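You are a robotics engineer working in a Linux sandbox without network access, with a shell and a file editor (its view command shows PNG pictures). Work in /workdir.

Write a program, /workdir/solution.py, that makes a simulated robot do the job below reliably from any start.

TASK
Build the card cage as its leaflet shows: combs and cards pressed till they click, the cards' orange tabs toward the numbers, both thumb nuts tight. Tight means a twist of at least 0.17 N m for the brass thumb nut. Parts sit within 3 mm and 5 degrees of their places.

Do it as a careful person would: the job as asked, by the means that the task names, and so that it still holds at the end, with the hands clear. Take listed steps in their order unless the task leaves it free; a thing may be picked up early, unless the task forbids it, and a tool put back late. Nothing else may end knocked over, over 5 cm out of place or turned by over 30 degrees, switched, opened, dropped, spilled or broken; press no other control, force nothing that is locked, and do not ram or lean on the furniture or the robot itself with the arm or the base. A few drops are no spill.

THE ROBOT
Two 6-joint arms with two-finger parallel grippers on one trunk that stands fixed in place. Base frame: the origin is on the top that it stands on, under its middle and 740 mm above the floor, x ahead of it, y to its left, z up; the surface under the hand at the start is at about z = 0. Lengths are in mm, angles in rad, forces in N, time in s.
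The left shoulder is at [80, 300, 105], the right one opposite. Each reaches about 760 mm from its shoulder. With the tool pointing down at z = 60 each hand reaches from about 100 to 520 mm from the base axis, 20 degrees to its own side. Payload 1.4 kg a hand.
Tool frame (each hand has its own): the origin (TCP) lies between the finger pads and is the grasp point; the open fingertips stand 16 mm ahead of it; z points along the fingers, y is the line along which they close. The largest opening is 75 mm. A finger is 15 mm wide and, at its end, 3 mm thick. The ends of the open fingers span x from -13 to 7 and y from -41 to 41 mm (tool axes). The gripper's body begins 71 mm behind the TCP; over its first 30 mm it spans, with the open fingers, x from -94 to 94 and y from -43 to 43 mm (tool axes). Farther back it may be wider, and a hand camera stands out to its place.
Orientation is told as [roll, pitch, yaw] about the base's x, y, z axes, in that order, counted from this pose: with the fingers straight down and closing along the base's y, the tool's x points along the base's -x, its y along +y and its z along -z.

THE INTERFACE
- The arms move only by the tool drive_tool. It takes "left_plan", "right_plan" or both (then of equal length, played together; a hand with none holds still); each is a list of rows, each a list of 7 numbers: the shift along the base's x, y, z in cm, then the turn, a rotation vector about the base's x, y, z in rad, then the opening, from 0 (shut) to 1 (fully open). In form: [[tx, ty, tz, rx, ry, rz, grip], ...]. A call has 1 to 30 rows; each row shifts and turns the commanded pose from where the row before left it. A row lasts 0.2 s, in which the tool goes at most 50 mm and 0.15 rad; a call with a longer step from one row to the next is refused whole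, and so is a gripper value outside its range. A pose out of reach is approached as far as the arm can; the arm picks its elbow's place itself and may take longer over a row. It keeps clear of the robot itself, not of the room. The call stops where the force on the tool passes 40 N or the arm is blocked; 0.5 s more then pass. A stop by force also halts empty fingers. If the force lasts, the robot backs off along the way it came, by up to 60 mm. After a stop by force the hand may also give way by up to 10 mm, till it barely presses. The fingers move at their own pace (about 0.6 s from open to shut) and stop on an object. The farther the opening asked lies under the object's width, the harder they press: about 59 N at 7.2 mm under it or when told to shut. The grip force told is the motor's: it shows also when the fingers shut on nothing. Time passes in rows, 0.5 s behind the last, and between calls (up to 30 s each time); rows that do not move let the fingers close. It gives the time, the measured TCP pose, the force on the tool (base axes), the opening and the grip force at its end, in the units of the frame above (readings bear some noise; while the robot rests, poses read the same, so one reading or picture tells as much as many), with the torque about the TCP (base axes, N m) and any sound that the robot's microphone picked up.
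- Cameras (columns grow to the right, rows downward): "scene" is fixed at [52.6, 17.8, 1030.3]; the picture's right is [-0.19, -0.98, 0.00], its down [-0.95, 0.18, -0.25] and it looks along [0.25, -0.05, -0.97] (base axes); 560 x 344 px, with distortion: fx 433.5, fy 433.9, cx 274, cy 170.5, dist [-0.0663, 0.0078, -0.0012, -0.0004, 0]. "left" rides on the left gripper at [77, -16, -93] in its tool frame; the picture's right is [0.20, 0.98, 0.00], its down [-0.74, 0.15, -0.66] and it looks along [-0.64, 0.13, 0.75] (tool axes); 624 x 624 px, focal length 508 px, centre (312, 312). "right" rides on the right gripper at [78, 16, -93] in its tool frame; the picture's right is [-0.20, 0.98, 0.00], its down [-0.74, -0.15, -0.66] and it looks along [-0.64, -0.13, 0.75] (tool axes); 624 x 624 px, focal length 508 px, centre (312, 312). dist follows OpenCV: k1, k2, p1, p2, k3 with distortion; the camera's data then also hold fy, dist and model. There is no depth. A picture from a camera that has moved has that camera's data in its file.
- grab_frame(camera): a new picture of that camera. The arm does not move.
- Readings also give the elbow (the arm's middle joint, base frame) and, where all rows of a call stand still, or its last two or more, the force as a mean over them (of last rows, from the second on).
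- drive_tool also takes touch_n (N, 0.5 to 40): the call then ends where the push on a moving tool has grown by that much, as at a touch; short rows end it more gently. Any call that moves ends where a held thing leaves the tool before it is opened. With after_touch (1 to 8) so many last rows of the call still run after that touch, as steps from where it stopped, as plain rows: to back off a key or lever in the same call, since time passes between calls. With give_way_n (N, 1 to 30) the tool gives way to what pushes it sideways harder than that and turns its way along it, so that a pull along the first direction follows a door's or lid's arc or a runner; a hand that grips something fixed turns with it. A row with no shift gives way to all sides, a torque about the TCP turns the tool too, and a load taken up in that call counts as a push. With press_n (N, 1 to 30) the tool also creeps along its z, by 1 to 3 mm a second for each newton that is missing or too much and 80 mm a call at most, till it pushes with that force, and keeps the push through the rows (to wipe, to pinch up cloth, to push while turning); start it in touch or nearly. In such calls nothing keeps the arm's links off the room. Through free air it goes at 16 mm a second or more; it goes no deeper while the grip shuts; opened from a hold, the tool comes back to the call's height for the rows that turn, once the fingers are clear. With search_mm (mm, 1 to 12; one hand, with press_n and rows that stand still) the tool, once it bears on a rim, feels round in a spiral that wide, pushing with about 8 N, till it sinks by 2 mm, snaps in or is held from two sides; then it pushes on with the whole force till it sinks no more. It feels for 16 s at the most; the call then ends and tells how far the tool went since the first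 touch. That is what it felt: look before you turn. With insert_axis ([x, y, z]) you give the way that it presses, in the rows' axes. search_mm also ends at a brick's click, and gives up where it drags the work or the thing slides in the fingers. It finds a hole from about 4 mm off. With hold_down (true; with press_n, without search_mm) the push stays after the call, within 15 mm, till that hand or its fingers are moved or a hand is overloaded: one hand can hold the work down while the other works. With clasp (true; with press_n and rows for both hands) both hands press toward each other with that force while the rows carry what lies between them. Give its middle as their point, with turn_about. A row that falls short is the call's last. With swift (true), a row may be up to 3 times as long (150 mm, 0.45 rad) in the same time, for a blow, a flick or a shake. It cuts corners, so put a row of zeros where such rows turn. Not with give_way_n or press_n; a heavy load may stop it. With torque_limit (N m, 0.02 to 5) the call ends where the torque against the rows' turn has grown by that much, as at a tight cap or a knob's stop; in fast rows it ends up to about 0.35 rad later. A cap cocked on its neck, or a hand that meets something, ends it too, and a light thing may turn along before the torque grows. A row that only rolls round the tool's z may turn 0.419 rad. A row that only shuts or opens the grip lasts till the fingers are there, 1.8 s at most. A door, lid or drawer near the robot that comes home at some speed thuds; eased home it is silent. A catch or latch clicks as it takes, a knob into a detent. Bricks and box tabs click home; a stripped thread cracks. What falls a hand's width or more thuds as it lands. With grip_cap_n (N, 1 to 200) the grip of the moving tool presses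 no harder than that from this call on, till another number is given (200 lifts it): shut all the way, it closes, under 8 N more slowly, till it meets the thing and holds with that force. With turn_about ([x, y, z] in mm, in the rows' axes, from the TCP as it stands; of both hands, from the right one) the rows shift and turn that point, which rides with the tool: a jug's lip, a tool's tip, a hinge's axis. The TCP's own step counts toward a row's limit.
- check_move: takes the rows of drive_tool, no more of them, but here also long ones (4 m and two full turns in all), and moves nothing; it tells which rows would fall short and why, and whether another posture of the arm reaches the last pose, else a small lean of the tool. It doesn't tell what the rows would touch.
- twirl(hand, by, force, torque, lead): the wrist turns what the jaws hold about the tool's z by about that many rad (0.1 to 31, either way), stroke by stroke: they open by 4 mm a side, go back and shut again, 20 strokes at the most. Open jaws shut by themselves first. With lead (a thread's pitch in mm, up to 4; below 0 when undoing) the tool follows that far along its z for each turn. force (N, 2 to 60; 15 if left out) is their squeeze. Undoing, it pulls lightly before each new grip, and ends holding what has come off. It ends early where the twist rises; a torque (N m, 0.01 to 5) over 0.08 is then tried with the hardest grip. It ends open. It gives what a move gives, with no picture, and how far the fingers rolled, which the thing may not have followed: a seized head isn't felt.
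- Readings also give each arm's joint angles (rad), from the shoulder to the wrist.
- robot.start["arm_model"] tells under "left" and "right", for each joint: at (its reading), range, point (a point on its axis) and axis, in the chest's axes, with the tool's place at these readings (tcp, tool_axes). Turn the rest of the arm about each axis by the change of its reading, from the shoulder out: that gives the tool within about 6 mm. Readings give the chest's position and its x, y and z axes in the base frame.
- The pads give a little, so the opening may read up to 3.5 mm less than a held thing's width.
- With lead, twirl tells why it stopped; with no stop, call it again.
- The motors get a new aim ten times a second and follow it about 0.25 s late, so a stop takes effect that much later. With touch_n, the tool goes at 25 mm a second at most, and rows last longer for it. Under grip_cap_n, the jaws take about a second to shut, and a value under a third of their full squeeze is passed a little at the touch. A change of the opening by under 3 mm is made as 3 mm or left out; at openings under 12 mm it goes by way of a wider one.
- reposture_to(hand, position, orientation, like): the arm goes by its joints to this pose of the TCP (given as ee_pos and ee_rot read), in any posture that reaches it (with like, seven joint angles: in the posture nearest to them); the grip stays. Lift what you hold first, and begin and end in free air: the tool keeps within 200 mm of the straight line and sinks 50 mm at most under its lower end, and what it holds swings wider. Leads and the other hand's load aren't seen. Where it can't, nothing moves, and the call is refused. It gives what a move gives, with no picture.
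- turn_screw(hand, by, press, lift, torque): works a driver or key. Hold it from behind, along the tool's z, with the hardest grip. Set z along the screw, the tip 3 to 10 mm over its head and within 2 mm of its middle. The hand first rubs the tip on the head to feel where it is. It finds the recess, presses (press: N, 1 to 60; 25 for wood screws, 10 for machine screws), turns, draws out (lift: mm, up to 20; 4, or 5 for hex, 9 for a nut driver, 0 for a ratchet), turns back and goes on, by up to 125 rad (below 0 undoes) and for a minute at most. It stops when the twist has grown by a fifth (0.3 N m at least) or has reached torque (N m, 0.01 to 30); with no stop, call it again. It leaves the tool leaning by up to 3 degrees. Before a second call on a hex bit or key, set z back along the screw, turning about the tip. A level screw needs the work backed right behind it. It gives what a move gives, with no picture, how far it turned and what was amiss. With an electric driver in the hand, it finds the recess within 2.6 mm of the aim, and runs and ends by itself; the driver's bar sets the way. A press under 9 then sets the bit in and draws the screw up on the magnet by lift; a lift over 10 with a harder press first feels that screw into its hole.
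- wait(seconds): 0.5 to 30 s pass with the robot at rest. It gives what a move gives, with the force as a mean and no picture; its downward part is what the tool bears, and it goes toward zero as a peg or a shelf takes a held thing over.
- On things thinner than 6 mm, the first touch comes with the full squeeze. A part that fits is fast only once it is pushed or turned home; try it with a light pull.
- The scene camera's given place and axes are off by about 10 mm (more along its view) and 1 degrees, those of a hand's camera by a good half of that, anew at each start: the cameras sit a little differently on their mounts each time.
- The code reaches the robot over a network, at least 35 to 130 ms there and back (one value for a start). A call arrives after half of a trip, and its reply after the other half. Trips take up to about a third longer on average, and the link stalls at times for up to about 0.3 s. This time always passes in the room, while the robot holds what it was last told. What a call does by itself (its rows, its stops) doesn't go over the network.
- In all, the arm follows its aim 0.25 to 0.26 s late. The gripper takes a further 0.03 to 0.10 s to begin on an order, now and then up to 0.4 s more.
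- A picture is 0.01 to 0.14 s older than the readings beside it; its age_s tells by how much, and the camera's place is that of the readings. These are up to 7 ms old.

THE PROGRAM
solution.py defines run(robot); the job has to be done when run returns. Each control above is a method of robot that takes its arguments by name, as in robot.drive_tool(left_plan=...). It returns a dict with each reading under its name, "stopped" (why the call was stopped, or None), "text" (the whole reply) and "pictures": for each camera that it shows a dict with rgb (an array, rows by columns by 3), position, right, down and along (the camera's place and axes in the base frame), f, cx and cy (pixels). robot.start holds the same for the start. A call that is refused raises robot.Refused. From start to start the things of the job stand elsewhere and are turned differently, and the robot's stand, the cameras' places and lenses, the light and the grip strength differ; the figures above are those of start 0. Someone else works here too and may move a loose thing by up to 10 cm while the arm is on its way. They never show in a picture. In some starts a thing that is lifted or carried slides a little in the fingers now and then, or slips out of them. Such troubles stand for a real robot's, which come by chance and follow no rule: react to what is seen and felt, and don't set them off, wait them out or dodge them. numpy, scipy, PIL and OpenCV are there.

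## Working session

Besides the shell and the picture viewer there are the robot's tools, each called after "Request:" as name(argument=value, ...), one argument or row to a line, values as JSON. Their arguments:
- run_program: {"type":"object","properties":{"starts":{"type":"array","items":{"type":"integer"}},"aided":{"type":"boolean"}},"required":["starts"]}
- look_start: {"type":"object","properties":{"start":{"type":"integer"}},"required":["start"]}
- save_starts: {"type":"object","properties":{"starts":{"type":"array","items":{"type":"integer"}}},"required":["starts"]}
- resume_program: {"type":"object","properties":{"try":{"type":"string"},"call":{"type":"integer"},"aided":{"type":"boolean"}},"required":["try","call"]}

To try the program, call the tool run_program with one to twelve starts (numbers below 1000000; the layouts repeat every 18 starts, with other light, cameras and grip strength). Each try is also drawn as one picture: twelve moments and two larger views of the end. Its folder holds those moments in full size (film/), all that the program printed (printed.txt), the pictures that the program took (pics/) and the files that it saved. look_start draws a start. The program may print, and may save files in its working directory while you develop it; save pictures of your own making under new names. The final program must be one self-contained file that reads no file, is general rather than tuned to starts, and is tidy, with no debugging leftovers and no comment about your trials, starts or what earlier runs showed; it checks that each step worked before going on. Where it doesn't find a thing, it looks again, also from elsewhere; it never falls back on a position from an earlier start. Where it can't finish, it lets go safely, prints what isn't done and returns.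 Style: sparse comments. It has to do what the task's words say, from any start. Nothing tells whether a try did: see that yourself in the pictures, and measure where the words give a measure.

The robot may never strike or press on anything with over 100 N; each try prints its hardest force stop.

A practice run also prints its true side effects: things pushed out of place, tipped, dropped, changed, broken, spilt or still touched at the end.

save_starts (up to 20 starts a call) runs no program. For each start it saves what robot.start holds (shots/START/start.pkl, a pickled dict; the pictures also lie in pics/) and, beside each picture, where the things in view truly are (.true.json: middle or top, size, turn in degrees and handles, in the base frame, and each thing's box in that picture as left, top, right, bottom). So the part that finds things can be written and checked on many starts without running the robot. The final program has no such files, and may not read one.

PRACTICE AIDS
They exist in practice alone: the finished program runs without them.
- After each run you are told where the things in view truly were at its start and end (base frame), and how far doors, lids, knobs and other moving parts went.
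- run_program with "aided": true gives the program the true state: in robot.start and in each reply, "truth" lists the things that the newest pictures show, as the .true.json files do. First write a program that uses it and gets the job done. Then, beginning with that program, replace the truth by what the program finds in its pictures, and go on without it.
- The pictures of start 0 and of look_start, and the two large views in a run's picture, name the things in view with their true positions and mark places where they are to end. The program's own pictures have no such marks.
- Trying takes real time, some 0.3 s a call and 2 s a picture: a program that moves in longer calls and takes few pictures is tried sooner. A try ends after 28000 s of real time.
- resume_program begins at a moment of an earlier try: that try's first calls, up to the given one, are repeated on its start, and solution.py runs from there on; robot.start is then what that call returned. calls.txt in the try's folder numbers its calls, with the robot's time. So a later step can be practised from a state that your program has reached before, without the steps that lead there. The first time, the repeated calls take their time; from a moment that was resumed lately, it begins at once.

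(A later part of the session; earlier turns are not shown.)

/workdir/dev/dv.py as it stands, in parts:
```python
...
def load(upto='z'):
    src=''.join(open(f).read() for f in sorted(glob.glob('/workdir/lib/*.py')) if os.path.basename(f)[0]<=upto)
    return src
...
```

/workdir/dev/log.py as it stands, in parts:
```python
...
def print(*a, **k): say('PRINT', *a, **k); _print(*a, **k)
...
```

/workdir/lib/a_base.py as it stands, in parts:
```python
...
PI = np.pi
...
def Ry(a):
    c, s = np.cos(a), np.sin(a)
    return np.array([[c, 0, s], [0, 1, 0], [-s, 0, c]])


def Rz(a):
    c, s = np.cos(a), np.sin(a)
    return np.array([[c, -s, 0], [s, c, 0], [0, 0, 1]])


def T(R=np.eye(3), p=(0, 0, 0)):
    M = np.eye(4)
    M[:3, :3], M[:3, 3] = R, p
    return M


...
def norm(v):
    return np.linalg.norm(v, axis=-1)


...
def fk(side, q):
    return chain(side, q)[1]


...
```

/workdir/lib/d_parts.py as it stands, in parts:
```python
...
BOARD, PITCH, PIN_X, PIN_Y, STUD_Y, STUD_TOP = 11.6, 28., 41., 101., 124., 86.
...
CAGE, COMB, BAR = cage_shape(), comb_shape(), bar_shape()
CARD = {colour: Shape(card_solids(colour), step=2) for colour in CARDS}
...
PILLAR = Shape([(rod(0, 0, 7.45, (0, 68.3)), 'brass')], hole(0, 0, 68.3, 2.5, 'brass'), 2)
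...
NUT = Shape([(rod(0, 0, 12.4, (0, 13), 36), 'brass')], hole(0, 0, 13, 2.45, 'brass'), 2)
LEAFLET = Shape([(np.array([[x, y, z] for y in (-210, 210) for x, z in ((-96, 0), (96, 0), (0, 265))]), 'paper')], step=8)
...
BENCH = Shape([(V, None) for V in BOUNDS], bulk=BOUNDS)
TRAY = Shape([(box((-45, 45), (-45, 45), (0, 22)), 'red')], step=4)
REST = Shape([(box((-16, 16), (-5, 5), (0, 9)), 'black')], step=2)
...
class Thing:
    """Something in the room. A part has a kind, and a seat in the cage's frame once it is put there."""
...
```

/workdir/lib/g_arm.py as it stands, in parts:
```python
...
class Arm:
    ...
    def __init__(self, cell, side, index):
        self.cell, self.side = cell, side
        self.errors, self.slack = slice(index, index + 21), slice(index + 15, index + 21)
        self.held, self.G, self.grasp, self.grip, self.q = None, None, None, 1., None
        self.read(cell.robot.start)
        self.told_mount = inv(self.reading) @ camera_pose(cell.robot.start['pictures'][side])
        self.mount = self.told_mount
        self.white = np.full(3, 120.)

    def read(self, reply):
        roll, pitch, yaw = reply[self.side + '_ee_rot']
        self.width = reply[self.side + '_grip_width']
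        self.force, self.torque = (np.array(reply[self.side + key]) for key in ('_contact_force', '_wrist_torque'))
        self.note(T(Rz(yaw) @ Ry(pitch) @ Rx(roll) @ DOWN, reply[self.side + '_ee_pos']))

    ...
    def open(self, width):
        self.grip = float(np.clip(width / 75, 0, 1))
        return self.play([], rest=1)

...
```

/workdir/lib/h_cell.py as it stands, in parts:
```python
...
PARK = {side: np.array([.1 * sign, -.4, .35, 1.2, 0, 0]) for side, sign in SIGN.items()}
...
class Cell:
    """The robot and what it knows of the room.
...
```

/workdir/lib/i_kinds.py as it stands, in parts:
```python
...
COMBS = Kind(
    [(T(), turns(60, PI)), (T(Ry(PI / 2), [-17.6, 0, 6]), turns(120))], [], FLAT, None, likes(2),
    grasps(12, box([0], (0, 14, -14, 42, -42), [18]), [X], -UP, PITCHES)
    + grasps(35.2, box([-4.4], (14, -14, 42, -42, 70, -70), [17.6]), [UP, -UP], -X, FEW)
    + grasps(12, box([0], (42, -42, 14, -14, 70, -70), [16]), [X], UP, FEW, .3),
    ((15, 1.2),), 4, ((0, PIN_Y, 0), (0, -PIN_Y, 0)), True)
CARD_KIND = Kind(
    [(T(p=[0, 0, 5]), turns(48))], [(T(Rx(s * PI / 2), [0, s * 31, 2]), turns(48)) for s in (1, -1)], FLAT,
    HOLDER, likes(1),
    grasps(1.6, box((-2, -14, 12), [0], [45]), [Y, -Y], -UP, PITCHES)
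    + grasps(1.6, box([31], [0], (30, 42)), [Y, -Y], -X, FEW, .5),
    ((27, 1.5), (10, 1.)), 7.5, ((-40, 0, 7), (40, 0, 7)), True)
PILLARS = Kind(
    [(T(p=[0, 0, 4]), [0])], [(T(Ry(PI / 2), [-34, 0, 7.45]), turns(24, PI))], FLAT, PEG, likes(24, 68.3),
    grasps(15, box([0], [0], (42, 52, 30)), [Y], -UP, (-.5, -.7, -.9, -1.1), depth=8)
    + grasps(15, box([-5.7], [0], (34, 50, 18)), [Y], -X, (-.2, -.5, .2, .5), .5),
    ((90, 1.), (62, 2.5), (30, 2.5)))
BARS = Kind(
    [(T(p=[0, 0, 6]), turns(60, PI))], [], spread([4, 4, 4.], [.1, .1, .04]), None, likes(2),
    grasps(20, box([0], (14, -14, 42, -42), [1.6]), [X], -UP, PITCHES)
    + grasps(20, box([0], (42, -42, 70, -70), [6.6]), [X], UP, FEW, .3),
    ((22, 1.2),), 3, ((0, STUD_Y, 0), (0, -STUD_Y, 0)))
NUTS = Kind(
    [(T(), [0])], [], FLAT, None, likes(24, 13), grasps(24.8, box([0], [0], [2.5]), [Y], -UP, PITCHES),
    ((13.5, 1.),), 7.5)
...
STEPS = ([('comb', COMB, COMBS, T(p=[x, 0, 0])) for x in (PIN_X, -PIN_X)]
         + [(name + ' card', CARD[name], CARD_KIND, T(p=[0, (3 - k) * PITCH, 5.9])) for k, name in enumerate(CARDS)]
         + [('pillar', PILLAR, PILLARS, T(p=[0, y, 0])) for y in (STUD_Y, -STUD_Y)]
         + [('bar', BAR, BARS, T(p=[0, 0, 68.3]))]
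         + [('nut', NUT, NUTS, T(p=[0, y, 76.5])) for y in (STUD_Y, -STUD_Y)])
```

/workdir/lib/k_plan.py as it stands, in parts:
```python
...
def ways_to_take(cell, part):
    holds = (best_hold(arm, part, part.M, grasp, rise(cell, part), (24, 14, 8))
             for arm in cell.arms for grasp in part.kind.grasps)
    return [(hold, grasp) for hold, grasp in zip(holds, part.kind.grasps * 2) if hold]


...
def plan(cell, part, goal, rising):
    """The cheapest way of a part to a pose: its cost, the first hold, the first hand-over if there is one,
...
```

```bash
cd /workdir && cat dev/x2.py dev/sv.py dev/dv.py dev/d3.py dev/crops.py; ls runs shots; python3 -c "
import json; d=json.load(open('shots/1/pics/000_scene.true.json')); print(json.dumps(d)[:2500])"
```

```text
def ckpt(c, name):
    import sys, types
    m = sys.modules.setdefault(Cell.__module__, types.ModuleType('m')); m.Cell, m.Arm, m.Thing, m.Grasp = Cell, Arm, Thing, Grasp
    r = c.robot; c.robot = None
    for t in c.things: t.shape = None
    pickle.dump(c, open('ck_%s.pkl' % name, 'wb')); c.robot = r; reshape(c); merge(c)
    print('CHECKPOINT', name, 'call', c.n, 'time', c.t)
def reshape(c):
    for t in c.things: t.shape = CARD.get(t.name) or globals()[t.name.upper()]
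def resume(robot, path):
    import sys
    class U(pickle.Unpickler):
        def find_class(s, m, n): return globals()[n] if n in ('Cell', 'Arm', 'Thing', 'Grasp') else super().find_class(m, n)
    import glob; run, name = path.split('/')
    c = U(open(glob.glob('/workdir/runs/%s*/ck_%s.pkl' % (run, name))[0], 'rb')).load(); c.robot = robot; reshape(c); merge(c)
    return c
def reach(arm, poses):
    qs = [arm.solve(M) for M in poses]; lw = min(map(leeway, qs))
    return (qs, .03 / (lw + .02) + .15 * qs[0][5] ** 2 + .3 * qs[0][4] ** 2) if lw > .03 else (None, np.inf)
def plan(c, part, seat, arms=None, grasps=None):
    kind = KINDS[part.kind]; opts = []
    for arm in arms or c.arms:
        for g in grasps or kind.grasps:
            picks, places = [], []
            for S in kind.turns:
                M = part.M @ S @ g.G; qs, cost = reach(arm, [M, back(M, 45), moved(M, kind.lift * UP)])
                if qs: picks.append((cost, S, qs))
                M = c.cage.M @ seat @ S @ g.G; qs, cost = reach(arm, [M, moved(M, (kind.entry + 12) * UP), back(M, 35)])
                if qs: places.append((cost, S, qs))
            opts += [(g.cost + a[0] * .5 + b[0], arm, g, a, b) for a in picks for b in places]
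    for cost, arm, g, a, b in sorted(opts, key=lambda o: o[0]):
        cl = arm.clearance(b[2], g.width + 12).min()
        if cl < 2.5: continue
        for extra in (24, 14, 8):
            cp = arm.clearance(a[2][:2], g.width + extra).min()
            if cp > 1.0:
                print('plan', part.name, arm.side, 'cost %.2f' % cost, g.G[:3, 3], g.G[:3, 2], 'clear', cl, cp, extra, a[2][0], b[2][0])
                return arm, g, a[1], b[1], g.width + extra
def see(c, arm, part, cov=None):
    v = arm.look(); k = c.sight_cage(arm, v)
    f = Fit(part.shape, part.M, spread([4, 4, 1.5], [.01, .01, .04]) if cov is None else cov, [v], c.scenery(part))
    print('  see', v.index, 'cage', k and (int(k.found), k.count), part.name, f.found, f.count, dd(f.M, part.M), 'sd', np.sqrt(f.cov.diagonal()) * [1, 1, 1, 57, 57, 57])
    return v, f
def st(arm, tag): 
    o = arm.last; print('  ', tag, 't', o['time'], 'w', arm.width, 'F', o[arm.side + '_contact_force'], 'T', o[arm.side + '_wrist_torque'], 'gf', o[arm.side + '_gripper_force'])
_read = Arm.read
def read(self, reply): _read(self, reply); self.last = {k: v for k, v in reply.items() if k not in ('pictures', 'arm_model', 'truth')}
Arm.read = read
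def pick(c, arm, part, g, S, width):
    kind = KINDS[part.kind]
    arm.grip = width / 75; arm.move(arm.solve(back(part.M @ S @ g.G, 45)))
    part.M = see(c, arm, part)[1].M; M = part.M @ S @ g.G
    arm.glide(back(M, 22)); arm.settle(back(M, 22))
    f = see(c, arm, part, spread([2, 2, 1], [.005, .005, .02]))[1]; part.M = f.M; M = part.M @ S @ g.G
    arm.glide(back(M, 2), 6); arm.settle(M); print('  at grasp', dd(arm.tool, M)); st(arm, 'before')
    arm.open(0); st(arm, 'shut'); print('  at grasp', dd(arm.tool, M))
    part.M = part.M @ S; arm.G = inv(part.M) @ arm.tool; arm.held = part
    arm.glide(moved(arm.tool, kind.lift * UP), 5); st(arm, 'lifted')
    inhand(c, arm)
def inhand(c, arm, wide=1):
    part = arm.held
    v, f = see(c, arm, part, about(arm.tool, part.M, np.array([1.5, 1, 1.5]) * wide, np.array([.015, .03, .015]) * wide))
    arm.G = inv(f.M) @ arm.tool; part.M = f.M; print('    part in tool', inv(arm.G)[:3, 3], 'tool in part', arm.G[:3, 3], arm.G[:3, 1], arm.G[:3, 2]); return f
def err(c, arm, goal):
    P = KINDS[arm.held.kind].points
    return (at(inv(c.cage.M @ goal) @ arm.held.M, P) - P).ravel()
def hover(c, arm, goal, h):
    kind = KINDS[arm.held.kind]
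    aim = lambda: c.cage.M @ T(p=[0, 0, h]) @ goal @ arm.G
    arm.glide(aim(), 5); arm.settle(aim(), .5, at(inv(arm.G), kind.points), 6); print('  hover', h, err(c, arm, goal))
def down(arm, axis): return (-UP).tolist()
def press(c, arm, goal, n, rows=8, **kw):
    r = arm.play([], rest=rows, press_n=n, insert_axis=[0, 0, -1.], **kw); st(arm, 'press %s %s' % (n, kw)); print('    err', err(c, arm, goal)); return r
def install(c, part, seat, off=(0, 0, 0), forces=(12, 20, 30), arms=None, snap=True):
    kind = KINDS[part.kind]
    arm, g, S1, S2, w = plan(c, part, seat, arms)
    if arm.other.q[1] > -.2: park(arm.other)
    pick(c, arm, part, g, S1, w); goal = seat @ S2
    arm.move(arm.solve(c.cage.M @ T(p=[0, 0, kind.entry + 15]) @ goal @ arm.G)); inhand(c, arm)
    hover(c, arm, T(p=off) @ goal, kind.entry + 5); inhand(c, arm, .5); print('  seen err', err(c, arm, goal)); tru(c, part.word); ckpt(c, 'hover' + part.name + str(c.n))
    arm.glide(c.cage.M @ T(p=[0, 0, -3]) @ T(p=off) @ goal @ arm.G, 3, touch_n=5); st(arm, 'touch'); print(err(c, arm, goal)); inhand(c, arm, .5); print('  seen err', err(c, arm, goal)); tru(c, part.word)
    for n in forces:
        r = press(c, arm, goal, n)
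        if 'heard' in r['text']: print({k: v for k, v in r.items() if not k.startswith(('left', 'right', 'pic', 'truth', 'text'))}); break
    arm.glide(arm.tool); st(arm, 'relaxed'); inhand(c, arm); print('  seen err', err(c, arm, goal)); tru(c, part.word)
    arm.held = None; part.done, part.seat = True, goal; arm.open(g.width + 12); arm.glide(back(arm.tool, 40)); see(c, arm, part); tru(c, part.word); ckpt(c, 'end' + part.name + str(c.n))
    return arm
def named(c, name, k=0):
    t = [t for t in c.things if t.name == name and not t.done][k]; t.word = {v: k for k, v in COL.items()}.get(name, name); return t

def eye(c, arm):
    part = arm.held; o = arm.other
    pts = np.vstack([at(part.M, part.shape.corners[:8]), at(c.cage.M, box((-30, 25), (-84, 0, 84), [13]))])
    mine = arm.camera(arm.q)[:3, 2]
    q = c.viewpoint(o, pts, 200, [part], lambda C: 2 * abs(C[:3, 2] @ mine), 45); o.move(q)
def both(c, arm, goal, tag=''):
    part = arm.held; vs = []
    for a in (arm, arm.other):
        v = a.look(); k = c.sight_cage(a, v); vs.append((v, inv(c.cage.M) @ v.C, k and (int(k.found), k.count)))
        if a is arm: tool = inv(c.cage.M) @ arm.tool
        if a is arm: part.M = arm.tool @ inv(arm.G)
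    for v, C, k in vs: v.C = c.cage.M @ C
    tool = c.cage.M @ tool; M0 = tool @ inv(arm.G); cov = about(tool, M0, [1.5, 1, 1.5], [.015, .03, .015]); P = KINDS[part.kind].points
    out = []
    for views in ([vs[0][0]], [vs[1][0]], [vs[0][0], vs[1][0]]):
        f = Fit(part.shape, M0, cov, views, c.scenery(part), (9, 5, 3)); out.append('%d/%d %s' % (f.found, f.count, dd(inv(c.cage.M) @ f.M, goal)))
    arm.G = inv(f.M) @ tool; part.M = f.M; c.place_cage(c.cage.M @ inv(tool) @ arm.tool) if 0 else None
    print('  both', tag, vs[0][0].index, vs[0][2], vs[1][2], *out, sep=' | '); tru(c, part.word)
    return inv(c.cage.M) @ f.M
def servo(c, arm, now, want, step=3, **kw):
    D = c.cage.M @ want @ inv(now) @ inv(c.cage.M)
    return arm.glide(D @ arm.tool, step, **kw)
def merge(c):
    solids, bulk = list(CAGE.solids), list(CAGE.bulk)
    for t in c.things:
        if t.done: solids += [(at(t.seat, V), col) for V, col in t.shape.solids]; bulk += [(t.seat @ M, h) for M, h in t.shape.bulk]
    c.cage.shape = Shape(solids, step=4); c.cage.shape.bulk = bulk
def upright(now, goal, kind):
    if len(kind.turns) < 10: return goal
    return T(Rz(np.arctan2(now[1, 0], now[0, 0])), goal[:3, 3])
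def install(c, part, seat, stages, arms=None, click=True, stop=None):
    kind = KINDS[part.kind]; merge(c)
    for a in c.arms:
        if a.q[1] > -.2: park(a)
    arm, g, S1, S2, w = plan(c, part, seat, arms)
    pick(c, arm, part, g, S1, w); goal = seat @ S2; P = kind.points
    arm.move(arm.solve(c.cage.M @ T(p=[0, 0, kind.entry + 15]) @ goal @ arm.G))
    eye(c, arm, goal); now = both(c, arm, goal, 'hover'); ckpt(c, 'hover' + part.name + str(c.n))
    for h, tol in stages:
        for k in range(8):
            goal = upright(now, goal, kind); want = T(p=[0, 0, h]) @ goal
            e = at(now, P) - at(want, P)
            if norm(e[:, :2]).max() < tol and abs(e[:, 2]).max() < 2.5: break
            servo(c, arm, now, want); now = both(c, arm, goal, 'stage %s' % h)
    if stop: ckpt(c, 'low' + part.name + str(c.n)); return arm, goal, now
    servo(c, arm, now, T(p=[0, 0, -3]) @ goal, 2, touch_n=5); st(arm, 'touch'); now = both(c, arm, goal, 'touch')
    for n in (12, 18, 24, 30) if click else ():
        r = press(c, arm, goal, n, 6)
        if r.get('heard'): break
    if click: press(c, arm, goal, 2, 8)
    now = both(c, arm, goal, 'end')
    leave(c, arm, goal, g.width + 12)
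    return arm
def leave(c, arm, goal, w):
    part = arm.held
    arm.held = None; arm.open(w); st(arm, 'opened'); arm.glide(back(arm.tool, 40)); see(c, arm.other, part); print('   final', dd(inv(c.cage.M) @ part.M, goal)); tru(c, part.word)
    part.done, part.seat = True, goal; c.place_cage(c.cage.M); ckpt(c, 'end' + part.name + str(c.n))
def eye(c, arm, goal):
    part = arm.held; o = arm.other
    V = box(*zip(part.shape.low, part.shape.high))
    pts = np.vstack([at(part.M, V), at(c.cage.M @ goal, V[1::2]), at(c.cage.M, box((-48, 48), (-108, 0, 108), [36]))[::2]])
    mine = arm.camera(arm.q)[:3, 2]
    q = c.viewpoint(o, pts, 200, [part], lambda C: 2 * abs(C[:3, 2] @ mine), 45); o.move(q)
def slide(c, arm, goal, now, heights, n=5):
    for h in heights:
        goal = upright(now, goal, KINDS[arm.held.kind])
        r = servo(c, arm, now, T(p=[0, 0, h]) @ goal, 3, touch_n=n); st(arm, 'down %s' % h); now = both(c, arm, goal, 'down')
    return now
def repress(c, part):
    part.done = False; merge(c); goal = part.seat; part.M = c.cage.M @ T(p=[0, 0, 4.5]) @ goal
    for a in c.arms:
        if a.q[1] > -.2: park(a)
    opts = []
    for arm in c.arms:
        for g in KINDS[part.kind].grasps:
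            M = part.M @ g.G; qs, cost = reach(arm, [M, back(M, 45)])
            if qs: opts.append((cost * .3 + g.cost, arm, g))
    _, arm, g = min(opts, key=lambda o: o[0]); M = part.M @ g.G; print('repress', arm.side, g.G[:3, 2:].T)
    arm.grip = 16 / 75; arm.move(arm.solve(back(M, 45))); see(c, arm, part); M = c.cage.M @ T(p=[0, 0, 4.5]) @ goal @ g.G
    arm.glide(back(M, 22)); arm.settle(back(M, 22)); arm.glide(back(M, 2), 6); arm.settle(M); arm.open(0); st(arm, 'shut')
    arm.held, arm.G = part, g.G
    for n in (12, 18, 24, 30):
        r = press(c, arm, goal, n, 6)
        if r.get('heard'): break
    press(c, arm, goal, 2, 8); leave(c, arm, goal, 14)
"survey data loader"
exec(open('/workdir/dev/dv.py').read())
import json
COL = {'power': 'red', 'processor': 'black', 'memory': 'green', 'video': 'blue', 'sound': 'yellow', 'port': 'white'}
def shape_of(name): return CARD.get(name) or globals().get(name)
def view_of(e, white=None):
    p=dict(e['pic']); p['rgb']=cv2.imdecode(p['rgb'],1) if p['rgb'] is not None else cv2.imread(e['file'])[:,:,::-1]
    v=View(p,e['C'],e['white'] if white is None else white,[(shape_of(n),M) for n,M in e['covers']]); v.side=e['side']; v.q=e['q']; return v
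def log(run):
    f=glob.glob(f'/workdir/runs/{run}*/log.pkl')[0]; L=pickle.load(open(f,'rb')); files=[p for p in sorted(glob.glob(os.path.dirname(f)+'/pics/*.png'),key=lambda p:int(os.path.basename(p).split('_')[0])) if '/000_' not in p]
    for e,p in zip(L,files): e['file']=p
    return L
SURVEYS=[os.path.basename(os.path.dirname(f)) for f in sorted(glob.glob('/workdir/runs/02[34]*/cal.pkl'))]
def true_things(L):
    d={}
    for e in L:
        for t in e['truth'] or []: d[(t['name'],*np.round(np.array(t['centre'])/4))]=t
    cage=[M for n,M,_ in L[-1]['things'] if n=='CAGE'][0]; out=[Thing('cage',CAGE,cage),Thing('trunk',TRUNK,T())]
    for t in d.values():
        pass
    REL = {'processor card': (0, 189), 'sound card': (0, 234), 'video card': (-130, 199), 'port card': (0, -236), 'power card': (0, -281)}
    K=[np.array(t['centre'][:2])-REL[t['name']] for t in d.values() if t['name'] in REL][0]; D=cage@inv(T(p=[*K,BOARD]))
    for t in d.values():
        w=t['name'].split(); R=Rz(np.radians(t['yaw']+90)); M=T(R,[*t['centre'][:2],t['foot_top_z'][0]])
        if w[-1]=='card': out+=[Thing(COL[w[0]],CARD[COL[w[0]]],M,'card'),Thing('holder',HOLDER,M)]
        if w[-1]=='pillar': out+=[Thing('pillar',PILLAR,M,'pillar'),Thing('peg',PEG,M)]
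        if w[-1]=='comb':
            if t['tilt']>45: R=R@Ry(PI/2); M=T(R,t['centre']-R@COMB.middle)
            out.append(Thing('comb',COMB,M,'comb'))
        if w[-1]=='bar': out.append(Thing('bar',BAR,T(R,t['centre']-R@BAR.middle),'bar'))
        if w[0]=='brass': out.append(Thing('nut',NUT,M,'nut'))
        if w[0]=='leaflet' and abs(t['centre'][1]-cage[1,3])<200: out.append(Thing('leaflet',LEAFLET,M))
        if out[-1].kind or w[-1] in('card','pillar','leaflet'): out[-1].t=t
    for t in out[2:]: t.M=D@t.M
    return out
def survey(run):
    L=log(run); white={s:table_white([view_of(e,np.ones(3)) for e in L if e['side']==s][:3]) for s in SIGN}
    views=[view_of(e,white[e['side']]) for e in L[6:]]
    things=true_things(L)
    if os.path.exists('/workdir/tmp/poses.pkl'):
        for t,(n,M) in zip(things,pickle.load(open('/workdir/tmp/poses.pkl','rb')).get(run,[])): t.M=M
    return L,views,things
def overlay(v,things=(),scale=1,gain=120):
    im=np.clip(v.rgb[:,:,::-1]*gain,0,255).astype(np.uint8); im=cv2.resize(im,None,fx=scale,fy=scale,interpolation=cv2.INTER_CUBIC)
    for k,(s,M) in enumerate(things):
        if len(s.P):
            i=outline(v,s,M,things[:k]+things[k+1:])[0]
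            for u in v.project(at(M,s.P[i])): cv2.circle(im,tuple(np.rint((u+.5)*scale-.5).astype(int)),scale//2,(255,0,255),-1)
    return np.ascontiguousarray(im[::-1,::-1])
import pickle,sys,time,glob,os,json
def load(upto='z'):
    src=''.join(open(f).read() for f in sorted(glob.glob('/workdir/lib/*.py')) if os.path.basename(f)[0]<=upto)
    return src
def bind(shape):
    out=[]
    for P,t in zip(shape.P,shape.tangent):
        found=None
        for k,(V,_) in enumerate(shape.solids):
            d=V-P; al=d@t; on=np.nonzero(np.linalg.norm(d-al[:,None]*t,axis=1)<1e-4)[0]
            lo=[j for j in on if al[j]<0]; hi=[j for j in on if al[j]>0]
            if lo and hi: found=(k,lo[0],hi[0],-al[lo[0]]/(al[hi[0]]-al[lo[0]])); break
        out.append(found)
    return out
def refine(make,g,free,items,rounds=3,reach=(6,3),step=3.):
    "make(g)->(solids,marks); items: list of [M,M0,cov,views,others]"
    g=np.array(g,float)
    for it in range(rounds):
        sh=Shape(*make(g),step=step); bd=bind(sh); key={tuple(p):k for k,p in enumerate(sh.P)}
        def pts(g):
            S,K=make(g); return np.array([K[n][:3] if n<len(K) else S[b[0]][0][b[1]]*(1-b[3])+S[b[0]][0][b[2]]*b[3] for n,b in enumerate(bd)])
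        dP=[(pts(g+np.eye(len(g))[j]*.01)-sh.P)/.01 for j in free]
        H=np.eye(len(free))*1e-1; b=np.zeros(len(free)); allr=[]; sh_=[]
        for item in items:
            f=Fit(sh,item[1],item[2],item[3],item[4],reach=reach,start=item[0]); item[0]=M=f.M; item[5:]=[f]; sh_.append(f.share)
            Js=[];rs=[]
            for view in item[3]:
                if id(view) not in f.trace: continue
                V,N,r,w,P=f.trace[id(view)]; idx=[key[tuple(p)] for p in P]; X=at(M,P)
                G=np.stack([((view.project(X+.1*e)-view.project(X))*N).sum(1)*10 for e in np.eye(3)],1)
                J=np.hstack([G,np.cross(X-M[:3,3],G),np.stack([(d[idx]@M[:3,:3].T*G).sum(1) for d in dP],1)])
                Js.append(J*np.sqrt(w)[:,None]); rs.append(r*np.sqrt(w)); allr+=list(r[w>.5])
            if not Js: continue
            J=np.vstack(Js); r=np.concatenate(rs); A=J.T@J; c=J.T@r
            W=np.linalg.inv(item[2])*2.4; K=np.linalg.inv(A[:6,:6]+W); c[:6]-=W@gap(M,item[1])
            H+=A[6:,6:]-A[6:,:6]@K@A[:6,6:]; b+=c[6:]-A[6:,:6]@K@c[:6]
        g[free]+=np.linalg.solve(H,b); print(it,g,len(allr),np.std(allr).round(3),np.mean(sh_).round(2))
    print('sd',np.sqrt(np.diag(np.linalg.inv(H)))*.5)
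    return g
def draw(view,fits,flip=True,scale=2):
    im=np.clip(view.rgb[:,:,::-1]*120,0,255).astype(np.uint8); im=cv2.resize(im,None,fx=scale,fy=scale)
    for f in fits:
        if id(view) in f.trace:
            V,N,r,w,P=f.trace[id(view)]
            for v,k in zip(V,w): cv2.circle(im,tuple(np.rint((v+.5)*scale-.5).astype(int)),scale//2+1,(0,255,255) if k>.5 else (255,0,255),-1)
    return np.ascontiguousarray(im[::-1,::-1]) if flip else im
def tile(ims,cols,size,out='/workdir/tmp/a.png',labels=None):
    R=[]
    for k,im in enumerate(ims):
        h,w=im.shape[:2]; f=size/max(h,w)
        im=cv2.resize(im,(round(w*f),round(h*f)),interpolation=cv2.INTER_AREA if f<1 else cv2.INTER_CUBIC)
        im=cv2.copyMakeBorder(im,0,size-im.shape[0],0,size-im.shape[1],0)
        if labels is not None: cv2.putText(im,str(labels[k]),(4,20),0,0.6,(0,255,255),2)
        R.append(im)
    while len(R)%cols: R.append(np.zeros_like(R[0]))
    cv2.imwrite(out,np.vstack([np.hstack(R[k:k+cols]) for k in range(0,len(R),cols)]))
exec(load(os.environ.get('UPTO','z')))
np.set_printoptions(precision=2,suppress=True,linewidth=200)
"find() on logged surveys against truth"
exec(open('/workdir/dev/sv.py').read())
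_r=refine; SH=[]
def refine(shape,M,*a):
    s,N=_r(shape,M,*a)
    if os.environ.get('V'): print('   ',[k for k,v in {**CARD,**globals()}.items() if v is shape][0],at(M,shape.middle).round(),at(N,shape.middle).round(),'%.2f'%s)
    SH.append((shape,s,N)); return s,N
class C: 
    scenery=Cell.scenery; add=Cell.add
for run in sys.argv[1:] or SURVEYS:
    L,views,things=survey(run); t0=time.time()
    if run>='025': views=views[11:]
    c=C(); c.cage=things[0]; c.things=[t for t in things if t.name in('cage','trunk','leaflet')]+[Thing('bench',BENCH,c.cage.M)]
    parts=[Thing(n,s,kind=k) for n,s,k,_ in STEPS]
    want=[Thing('tray',TRAY,kind=TRAYS)]+sorted(parts,key=lambda p:PLAINNESS.index(p.name))+[Thing('rest',REST,kind=RESTS) for _ in range(2)]
    missing=find(c,want,views,*patch(c)); out=[]
    off=np.median([min((p.centre-t.centre for t in things if t.shape is p.shape),key=norm) for p in parts if p.M is not None and any(t.shape is p.shape for t in things)],0)
    for p in want:
        if p.M is None: out.append('NO '+p.name); continue
        mine=[t for t in things if t.shape is p.shape]
        if not mine: out.append('%s %s'%(p.name[:4],(p.centre-c.cage.M[:3,3])[:2].round().astype(int))); continue
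        t=min(mine,key=lambda t:norm(t.centre-p.centre)); d=norm(t.centre-p.centre+off); a=np.degrees(np.arccos(np.clip(abs(p.M[:3,1]@t.M[:3,1]),0,1)))*(p.name not in('nut','pillar'))
        tilt=np.degrees(np.arccos(p.M[2,2])); tt=getattr(t,'t',{}).get('tilt',0)
        if d>6 or a>2.5 or abs(tilt-tt)>3 or p.kind is CARD_KIND and p.M[0,0]<0: out.append('%s d%.0f a%.0f t%.0f/%d'%(p.name,d,a,tilt,tt))
    out.append('low '+' '.join('%s%.2f'%(p.name[:3],s) for p in parts for sh,s,N in SH if N is p.M and s<.65))
    print(run,off.round(1),'; '.join(out),'%.0fs'%(time.time()-t0),flush=True)
exec(open('/workdir/dev/sv.py').read())
def crops(run,P,size=90,most=6):
    L,views,things=survey(run); out=[]
    P=at(things[0].M,P)
    for k,v in sorted(enumerate(views),key=lambda kv:norm(kv[1].eye-P)):
        u=v.project(P)
        if v.within(u,20) and np.isinf(cast(v.covers,v.eye,unit(P-v.eye)[None])[0][0]):
            im=overlay(v,[(t.shape,t.M) for t in things],2)[::-1,::-1]; r=int(size*v.f/norm(v.eye-P))
            out.append(cv2.getRectSubPix(np.ascontiguousarray(im),(2*r,2*r),tuple(u*2))[::-1,::-1].copy())
    return (out+[np.zeros((9,9,3),np.uint8)]*most)[:most]
if __name__=='__main__':
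    tile(crops('023_start21',[0,189,25],140)+crops('025_start29',[347-418,-322+260,-5])+crops('025_start29',[302-418,-540+260,-5])+crops('024_start22',[-205,-76,-5]),6,280)
runs:
002_start0
003_start0
004_start5
005_start5
006_start0
006_start1
007_start0
008_start0
009_start0
010_start0
011_start0
012_start0
013_start0
014_start0
015_start0
016_start0
017_start0
018_start0
019_start0
020_start0
021_start0
022_start19
022_start26
023_start19
023_start21
023_start26
023_start29
024_start22
024_start23
024_start27
024_start28
024_start31
024_start32
024_start33
024_start35
025_start20
025_start28
025_start29
025_start39

shots:
0
1
10
11
12
13
14
15
16
17
2
3
4
5
6
7
8
9
{"time_s": 0.0, "things": [{"name": "spacer pillar", "centre": [303.0, -220.0, 38.0], "size": [15.0, 15.0, 68.0], "yaw": -90.0, "tilt": 0, "foot_top_z": [4.0, 72.0], "box": [301, 155, 306, 169]}, {"name": "spacer pillar", "centre": [303.0, -275.0, 38.0], "size": [15.0, 15.0, 68.0], "yaw": -90.0, "tilt": 0, "foot_top_z": [4.0, 72.0], "box": [309, 147, 313, 161]}, {"name": "locking bar", "centre": [188.0, -48.0, 8.0], "size": [268.0, 20.0, 8.0], "yaw": -90.0, "tilt": 28, "foot_top_z": [0.0, 17.0], "box": [283, 182, 324, 230]}, {"name": "guide comb", "centre": [322.0, -83.0, 6.0], "size": [212.0, 12.0, 35.0], "yaw": 81.0, "tilt": 90, "foot_top_z": [0.0, 12.0], "box": [262, 170, 301, 203]}, {"name": "guide comb", "centre": [241.0, -15.0, 18.0], "size": [212.0, 12.0, 35.0], "yaw": -92.0, "tilt": 0, "foot_top_z": [0.0, 35.0], "box": [271, 185, 305, 223]}, {"name": "power card", "centre": [418.0, -341.0, 37.0], "size": [6.0, 88.0, 63.0], "yaw": -90.0, "tilt": 1, "foot_top_z": [5.0, 68.0], "box": [289, 128, 306, 144]}, {"name": "memory card", "centre": [418.0, 219.0, 37.0], "size": [6.0, 88.0, 63.0], "yaw": -90.0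, "tilt": 1, "foot_top_z": [5.0, 68.0], "box": [204, 210, 223, 228]}, {"name": "memory card", "centre": [418.0, -251.0, 37.0], "size": [6.0, 88.0, 63.0], "yaw": -90.0, "tilt": 1, "foot_top_z": [5.0, 68.0], "box": [277, 138, 294, 155]}, {"name": "sound card", "centre": [418.0, 174.0, 37.0], "size": [6.0, 88.0, 63.0], "yaw": -90.0, "tilt": 1, "foot_top_z": [5.0, 68.0], "box": [212, 200, 227, 217]}, {"name": "port card", "centre": [418.0, -296.0, 37.0], "size": [6.0, 88.0, 63.0], "yaw": -90.0, "tilt": 1, "foot_top_z": [5.0, 68.0], "box": [283, 132, 300, 149]}, {"name": "brass thumb nut", "centre": [294.0, -333.0, 7.0], "size": [25.0, 25.0, 13.0], "yaw": 126.0, "tilt": 0, "foot_top_z": [0.0, 13.0], "box": [317, 150, 323, 155]}, {"name": "brass thumb nut", "centre": [204.0, -340.0, 7.0], "size": [25.0, 25.0, 13.0], "yaw": 138.0, "tilt": 0, "foot_top_z": [0.0, 13.0], "box": [335, 157, 341, 163]}, {"name": "scrap tray", "centre": [398.0, 365.0, 11.0], "size": [90.0, 90.0, 22.0], "yaw": -90.0, "tilt": 0, "foot_top_z": [0.0, 22.0], "box": [174, 236, 210, 268]}, {"name": "steel thumb nut", "centre": [374.0, 524.0, 76.0], "size": [25.0, 25.0, 13.0], "yaw": -90.0, "tilt": 0, "foot_top_z": [70.0, 83.0], "box": [157, 274, 166, 281]}, {"name": "leaflet", "centre": [619.0, -167.0, 133.0], "size": [420.0, 193.0, 265.0], "yaw": -91.0, "tilt": 0, "foot_top_z": [0.0, 265.0], 
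```

View /workdir/start0/pics/000_scene.png

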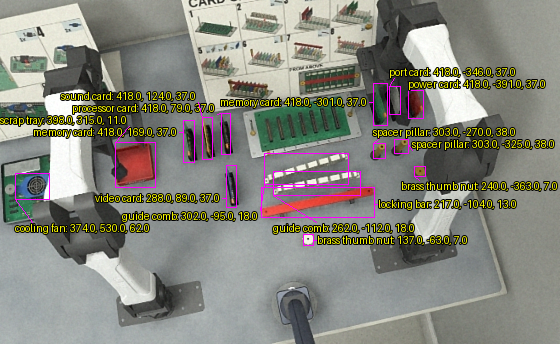

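```bash
cd /workdir && sed -i 's/self.held, self.G, self.grasp, self.grip/self.held, self.G, self.hold, self.grip/' lib/g_arm.py && cat > dev/lay.py <<'EOF'
"true layouts as cells"
exec(open('/workdir/dev/dv.py').read())
COL = {'power': 'red', 'processor': 'black', 'memory': 'green', 'video': 'blue', 'sound': 'yellow', 'port': 'white'}
CY={**{k:-60 for k in range(18)},0:-110,5:-110,10:-160,8:-260,9:-260,11:-260,14:-260}
def truths(n):
    d={}
    for f in glob.glob(f'/workdir/shots/{n}/pics/*.true.json'):
        for t in json.load(open(f))['things']: d[(t['name'],*np.round(np.array(t['centre'])/8))]=t
    for f in glob.glob('/workdir/runs/02[2345]*/log.pkl'):
        if int(f.split('start')[1].split('/')[0])%18==n:
            for e in pickle.load(open(f,'rb')):
                for t in e['truth'] or []: d[(t['name'],*np.round(np.array(t['centre'])/8))]=t
    out=[]
    for t in d.values():
        if not any(o['name']==t['name'] and norm(np.array(o['centre'])-t['centre'])<12 for o in out): out.append(t)
    return out
if not os.path.exists('/workdir/tmp/truths.pkl'): pickle.dump({n:truths(n) for n in range(18)},open('/workdir/tmp/truths.pkl','wb'))
TR=pickle.load(open('/workdir/tmp/truths.pkl','rb'))
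class R:
    def __init__(s,n): s.start=pickle.load(open(f'/workdir/shots/{n}/start.pkl','rb'))
def layout(n):
    c=Cell(R(n)); K=np.array([318 if n==3 else 418,CY[n],0.]); c.cage=c.add(Thing('cage',CAGE,T(p=K+[0,0,BOARD]))); c.add(Thing('bench',BENCH,c.cage.M)); c.unseen=[]; parts=[]
    for a in c.arms: a.q=PARK[a.side].copy(); a.reading=fk(a.side,a.q)
    def add(name,shape,M,kind):
        parts.append(c.add(Thing(name,shape,M,kind)))
        if kind.stand: c.add(Thing('stand',kind.stand,M))
    for name,p in (('black',(0,189)),('yellow',(0,234)),('green',(0,279)),('blue',(-130,199)),('green',(0,-191)),('white',(0,-236)),('red',(0,-281))):
        add(name+' card',CARD[name],T(p=K+[*p,5]),CARD_KIND)
    for p in (-160,-215): add('pillar',PILLAR,T(p=K+[-115,p,4]),PILLARS)
    c.add(Thing('tray',TRAY,T(p=K+[-20,425,0])))
    for p in (-76,95): c.add(Thing('rest',REST,T(p=K+[-205,p,0])))
    for t in TR[n]:
        w=t['name'].split(); Rr=Rz(np.radians(t['yaw']+90)); M=T(Rr,[*t['centre'][:2],t['foot_top_z'][0]])
        if w[-1]=='comb':
            if t['tilt']>45: Rr=Rr@Ry(PI/2); M=T(Rr,t['centre']-Rr@COMB.middle)
            add('comb',COMB,M,COMBS)
        if w[-1]=='bar':
            Rr=Rr@Ry(np.radians(t['tilt'])*np.sign(t['centre'][0]-K[0]+205)); add('bar',BAR,T(Rr,t['centre']-Rr@BAR.middle),BARS)
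        if w[0]=='brass': add('nut',NUT,M,NUTS)
        if w[0]=='leaflet' and abs(t['centre'][1]-K[1])<200: c.add(Thing('leaflet',LEAFLET,M))
    return c,parts
if __name__=='__main__' and sys.argv[0].endswith('lay.py'):
    for n in range(18):
        c,parts=layout(n); K=c.cage.M[:3,3]
        print(n,K[:2],[(t['name'].split()[-1],*(np.array(t['centre'])-K)[:2].astype(int).tolist(),int(t['centre'][2]),int(t['yaw']+90),t['tilt']) for t in TR[n] if t['name'].split()[-1] in('comb','bar') or 'brass' in t['name']], 'leaflet' in [t.name for t in c.things])
EOF
python3 dev/lay.py
```

```text
0 [ 418. -110.] [('bar', -201, 6, 13, 0, 0), ('comb', -116, 15, 18, 5, 0), ('comb', -156, -2, 18, 0, 0), ('nut', -178, -253, 7, 124, 0), ('nut', -281, 47, 7, 176, 0)] False
1 [418. -60.] [('bar', -230, 12, 8, 0, 28), ('comb', -96, -23, 6, 171, 90), ('comb', -177, 45, 18, -2, 0), ('nut', -124, -273, 7, 216, 0), ('nut', -214, -280, 7, 228, 0)] True
2 [418. -60.] [('bar', -210, -45, 12, 7, 3), ('comb', -99, 29, 18, 4, 0), ('comb', -143, -20, 18, 4, 0), ('nut', 7, -327, 7, -12, 0), ('nut', -181, -288, 7, 54, 0)] True
3 [318. -60.] [('bar', -222, 44, 12, 11, 17), ('comb', 77, 223, 6, 183, 90), ('comb', -163, 3, 18, 0, 0), ('nut', 93, -290, 7, -50, 0), ('nut', -165, -336, 7, 102, 0)] True
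4 [418. -60.] [('bar', -204, 10, 13, 0, 0), ('comb', -251, -131, 6, 2, 90), ('comb', -165, -40, 18, -1, 0), ('nut', -118, 40, 7, 192, 0), ('nut', -340, -20, 7, 7, 0)] True
5 [ 418. -110.] [('bar', -221, -23, 12, -9, 19), ('comb', -93, 333, 6, -85, 90), ('comb', -158, -6, 18, 4, 0), ('nut', -122, 148, 7, 23, 0), ('nut', -78, -299, 7, 44, 0)] True
6 [418. -60.] [('bar', -214, -9, 13, 4, 0), ('comb', -112, 1, 18, -2, 0), ('comb', -168, -91, 18, 0, 0), ('nut', -98, 146, 7, 0, 0), ('nut', -265, -145, 7, 190, 0)] False
7 [418. -60.] [('bar', -238, 77, 4, -16, 0), ('comb', -107, 43, 6, 189, 90), ('comb', -168, 5, 18, 2, 0), ('nut', -364, -71, 7, 133, 0), ('nut', -167, -326, 7, 185, 0)] False
8 [ 418. -260.] [('bar', -204, 10, 13, 0, 0), ('comb', -297, -235, 6, 63, 90), ('comb', -123, 39, 18, 10, 0), ('nut', -279, 66, 7, 6, 0), ('nut', -150, -115, 7, -12, 0)] True
9 [ 418. -260.] [('bar', -236, -82, 4, -6, 0), ('comb', -74, -46, 18, 0, 0), ('comb', -134, 41, 6, 190, 90), ('nut', -210, -255, 7, 147, 0), ('nut', -296, -171, 7, 40, 0)] True
10 [ 418. -160.] [('bar', -200, 8, 13, 0, 0), ('comb', -79, -7, 18, -4, 0), ('comb', -140, 5, 18, -11, 0), ('nut', -184, -200, 7, 138, 0), ('nut', -297, -79, 7, 41, 0)] True
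11 [ 418. -260.] [('bar', -183, 16, 10, 27, 3), ('comb', 83, 74, 6, 181, 90), ('comb', -256, -251, 6, 126, 90), ('nut', -116, -280, 7, 71, 0), ('nut', -71, -62, 7, -44, 7)] True
12 [418. -60.] [('bar', -204, 10, 13, 0, 0), ('comb', -287, -49, 6, 20, 90), ('comb', -147, 22, 6, -6, 90), ('nut', 21, -149, 7, 4, 8), ('nut', -110, -284, 7, 245, 0)] False
13 [418. -60.] [('bar', -199, 11, 13, 2, 0), ('comb', -9, 332, 6, 102, 90), ('comb', -333, 14, 6, 180, 90), ('nut', -247, -157, 7, -75, 0), ('nut', -150, -41, 7, 16, 0)] True
14 [ 418. -260.] [('bar', -242, -7, 9, -19, 2), ('comb', -107, 22, 18, 8, 0), ('comb', -280, -237, 6, 235, 90), ('nut', 85, -13, 7, -2, 0), ('nut', 75, -70, 7, 9, 0)] True
15 [418. -60.] [('bar', -181, 9, 10, 2, 9), ('comb', 82, -64, 6, 0, 90), ('comb', -291, 72, 6, 184, 90), ('nut', 90, -324, 7, 150, 0), ('nut', -77, -21, 7, 241, 0)] True
16 [418. -60.] [('bar', -197, -6, 13, 2, 0), ('comb', -99, 11, 18, 1, 0), ('comb', -153, 62, 18, -4, 0), ('nut', -246, -51, 7, -34, 0), ('nut', 137, -208, 7, 78, 0)] False
17 [418. -60.] [('bar', -240, 50, 4, 1, 0), ('comb', -131, -3, 6, -2, 90), ('comb', -160, 10, 18, 0, 0), ('nut', -53, -149, 7, 203, 8), ('nut', -87, -260, 7, 265, 0)] True
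```

```bash
cd /workdir && cat > dev/p1.py <<'EOF'
exec(open('/workdir/dev/lay.py').read())
for n in range(18):
    K=np.array([318 if n==3 else 418,CY[n],0.])
    print(n,[(t['name'],(np.array(t['centre'])-K).astype(int).tolist(),t['yaw']) for t in TR[n] if 'leaflet' in t['name']])
EOF
python3 dev/p1.py
cat > dev/p2.py <<'EOF'
exec(open('/workdir/dev/lay.py').read())
def desc(h): return '%s %.1f G%s z%s sp%d'%(h.arm.side[0],h.cost,h.G[:3,3].round().astype(int),h.G[:3,2].round(1),h.spare)
for n in map(int,sys.argv[1:]):
    c,parts=layout(n)
    if 'leaflet' not in [t.name for t in c.things]: c.add(Thing('leaflet',LEAFLET,T(p=c.cage.M[:3,3]+[190 if n!=16 else 260,0,-BOARD])))
    print('layout',n)
    for name,shape,kind,seat in STEPS:
        t0=time.time(); opts=[]
        for p in parts:
            if p.name==name and not p.done:
                w=plan(c,p,c.cage.M@seat,kind.stages[0][0]+10)
                if w: opts.append((w[0],p,w))
        if not opts: print('  ',name,'NO WAY','takes',[len(ways_to_take(c,p)) for p in parts if p.name==name and not p.done]); p=[p for p in parts if p.name==name and not p.done][0]
        else:
            _,p,w=min(opts,key=first)
            print('  ',name,'%.1f'%w[0],len(opts),desc(w[1]),'|','OVER '+desc(w[2][1]) if w[2] else '','|',desc(w[3]),'%.0fs'%(time.time()-t0),flush=True)
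        p.done=True; p.M=c.cage.M@seat
EOF
timeout 500 python3 dev/p2.py 0 1
```

```text
0 []
1 [('leaflet', [201, -107, 133], -91.0)]
2 [('leaflet', [201, -8, 133], -88.0)]
3 [('leaflet', [209, 0, 133], -90.0), ('leaflet', [209, 640, 133], -90.0)]
4 [('leaflet', [178, 97, 133], -96.0)]
5 [('leaflet', [185, 0, 133], -91.0)]
6 []
7 []
8 [('leaflet', [181, 45, 133], -88.0)]
9 [('leaflet', [197, 32, 133], -86.0)]
10 [('leaflet', [199, -71, 133], -95.0), ('leaflet', [209, 640, 133], -90.0)]
11 [('leaflet', [209, 0, 133], -90.0), ('leaflet', [209, 640, 133], -90.0)]
12 []
13 [('leaflet', [166, -81, 133], -91.0)]
14 [('leaflet', [213, 21, 133], -91.0)]
15 [('leaflet', [216, -7, 133], -90.0)]
16 []
17 [('leaflet', [187, -34, 133], -86.0)]
layout 0
   comb 0.9 2 r 0.3 G[ 0 -3 35] z[ 0.   0.2 -1. ] sp24 |  | r 0.7 G[ 0 -3 35] z[ 0.   0.2 -1. ] sp12 1s
   comb 0.8 1 r 0.3 G[ 0 -3 35] z[ 0.   0.2 -1. ] sp24 |  | r 0.6 G[ 0 -3 35] z[ 0.   0.2 -1. ] sp12 0s
   red card 0.7 1 r 0.3 G[-7  0 62] z[ 0.3  0.  -0.9] sp24 |  | r 0.6 G[-7  0 62] z[ 0.3  0.  -0.9] sp12 0s
   black card 1.0 1 r 0.6 G[-10   0  62] z[ 0.5  0.  -0.9] sp24 |  | r 0.7 G[-10   0  62] z[ 0.5  0.  -0.9] sp12 0s
   green card 0.7 2 r 0.3 G[-5  0 62] z[ 0.2  0.  -1. ] sp24 |  | r 0.5 G[-5  0 62] z[ 0.2  0.  -1. ] sp12 0s
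   green card 1.5 1 l 0.7 G[-12   0  62] z[ 0.6  0.  -0.8] sp24 |  | l 1.1 G[-12   0  62] z[ 0.6  0.  -0.8] sp12 0s
   blue card 0.8 1 r 0.5 G[-7  0 62] z[ 0.3  0.  -0.9] sp24 |  | r 0.5 G[-7  0 62] z[ 0.3  0.  -0.9] sp12 0s
   yellow card 1.5 1 r 1.1 G[-24   0  62] z[ 0.6  0.  -0.8] sp24 |  | r 1.0 G[-24   0  62] z[ 0.6  0.  -0.8] sp12 0s
   white card 0.6 1 r 0.3 G[-5  0 62] z[ 0.2  0.  -1. ] sp24 |  | r 0.5 G[-5  0 62] z[ 0.2  0.  -1. ] sp12 0s
   pillar 0.6 2 r 0.3 G[-4 -1 49] z[ 0.5  0.1 -0.9] sp24 |  | r 0.5 G[-4 -1 49] z[ 0.5  0.1 -0.9] sp12 2s
   pillar 0.6 1 r 0.3 G[-4  1 49] z[ 0.5 -0.1 -0.9] sp24 |  | r 0.4 G[-4 -1 49] z[ 0.5  0.1 -0.9] sp12 1s
   bar 1.1 1 r 0.4 G[  0 -19  19] z[ 0.   0.3 -0.9] sp24 |  | r 0.9 G[  0 -19  19] z[ 0.   0.3 -0.9] sp12 0s
   nut 0.7 2 l 0.3 G[ 1 -5 20] z[-0.1  0.3 -0.9] sp24 |  | l 0.6 G[-3  5 20] z[ 0.2 -0.3 -0.9] sp12 0s
   nut 0.8 1 r 0.3 G[ 3  0 19] z[-0.2  0.  -1. ] sp24 |  | r 0.7 G[-2 -3 19] z[ 0.1  0.2 -1. ] sp12 0s
layout 1
   comb 0.9 2 r 0.3 G[ 0 -3 35] z[ 0.   0.2 -1. ] sp24 |  | r 0.8 G[ 0 -3 35] z[ 0.   0.2 -1. ] sp12 1s
   comb 4.1 1 l 0.9 G[-13  34  18] z[0.9 0.5 0. ] sp14 | OVER r 0.6 G[ 0  3 35] z[-0.  -0.2 -1. ] sp20 | r 0.6 G[ 0 -3 35] z[ 0.   0.2 -1. ] sp12 1s
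   red card 0.8 1 r 0.3 G[-7  0 62] z[ 0.3  0.  -0.9] sp24 |  | r 0.6 G[-7  0 62] z[ 0.3  0.  -0.9] sp12 0s
   black card 0.8 1 l 0.3 G[-7  0 62] z[ 0.3  0.  -0.9] sp24 |  | l 0.6 G[-7  0 62] z[ 0.3  0.  -0.9] sp12 0s
   green card 0.7 2 r 0.3 G[-7  0 62] z[ 0.3  0.  -0.9] sp24 |  | r 0.6 G[-7  0 62] z[ 0.3  0.  -0.9] sp12 0s
   green card 1.0 1 l 0.4 G[-10   0  62] z[ 0.5  0.  -0.9] sp24 |  | l 0.8 G[-10   0  62] z[ 0.5  0.  -0.9] sp12 0s
   blue card 1.0 1 r 0.7 G[-10   0  62] z[ 0.5  0.  -0.9] sp24 |  | r 0.7 G[-10   0  62] z[ 0.5  0.  -0.9] sp12 0s
   yellow card 1.6 1 l 0.8 G[-24   0  62] z[ 0.6  0.  -0.8] sp24 |  | l 1.2 G[-24   0  62] z[ 0.6  0.  -0.8] sp12 0s
   white card 0.6 1 r 0.3 G[-5  0 62] z[ 0.2  0.  -1. ] sp24 |  | r 0.5 G[-5  0 62] z[ 0.2  0.  -1. ] sp12 0s
   pillar 0.7 2 l 0.3 G[-3  4 48] z[ 0.3 -0.6 -0.8] sp24 |  | l 0.5 G[-4  3 48] z[ 0.6 -0.3 -0.8] sp12 2s
   pillar 0.6 1 r 0.3 G[-4  1 49] z[ 0.5 -0.1 -0.9] sp24 |  | r 0.4 G[-4 -1 49] z[ 0.5  0.1 -0.9] sp12 1s
   bar NO WAY takes [0]
   nut 0.9 2 r 0.5 G[ 2 -7 20] z[-0.1  0.5 -0.9] sp24 |  | r 0.7 G[-2 -7 20] z[ 0.1  0.5 -0.9] sp12 1s
   nut 0.9 1 r 0.5 G[-3 -5 20] z[ 0.2  0.3 -0.9] sp24 |  | r 0.6 G[-4 -4 20] z[ 0.2  0.2 -0.9] sp12 0s
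```

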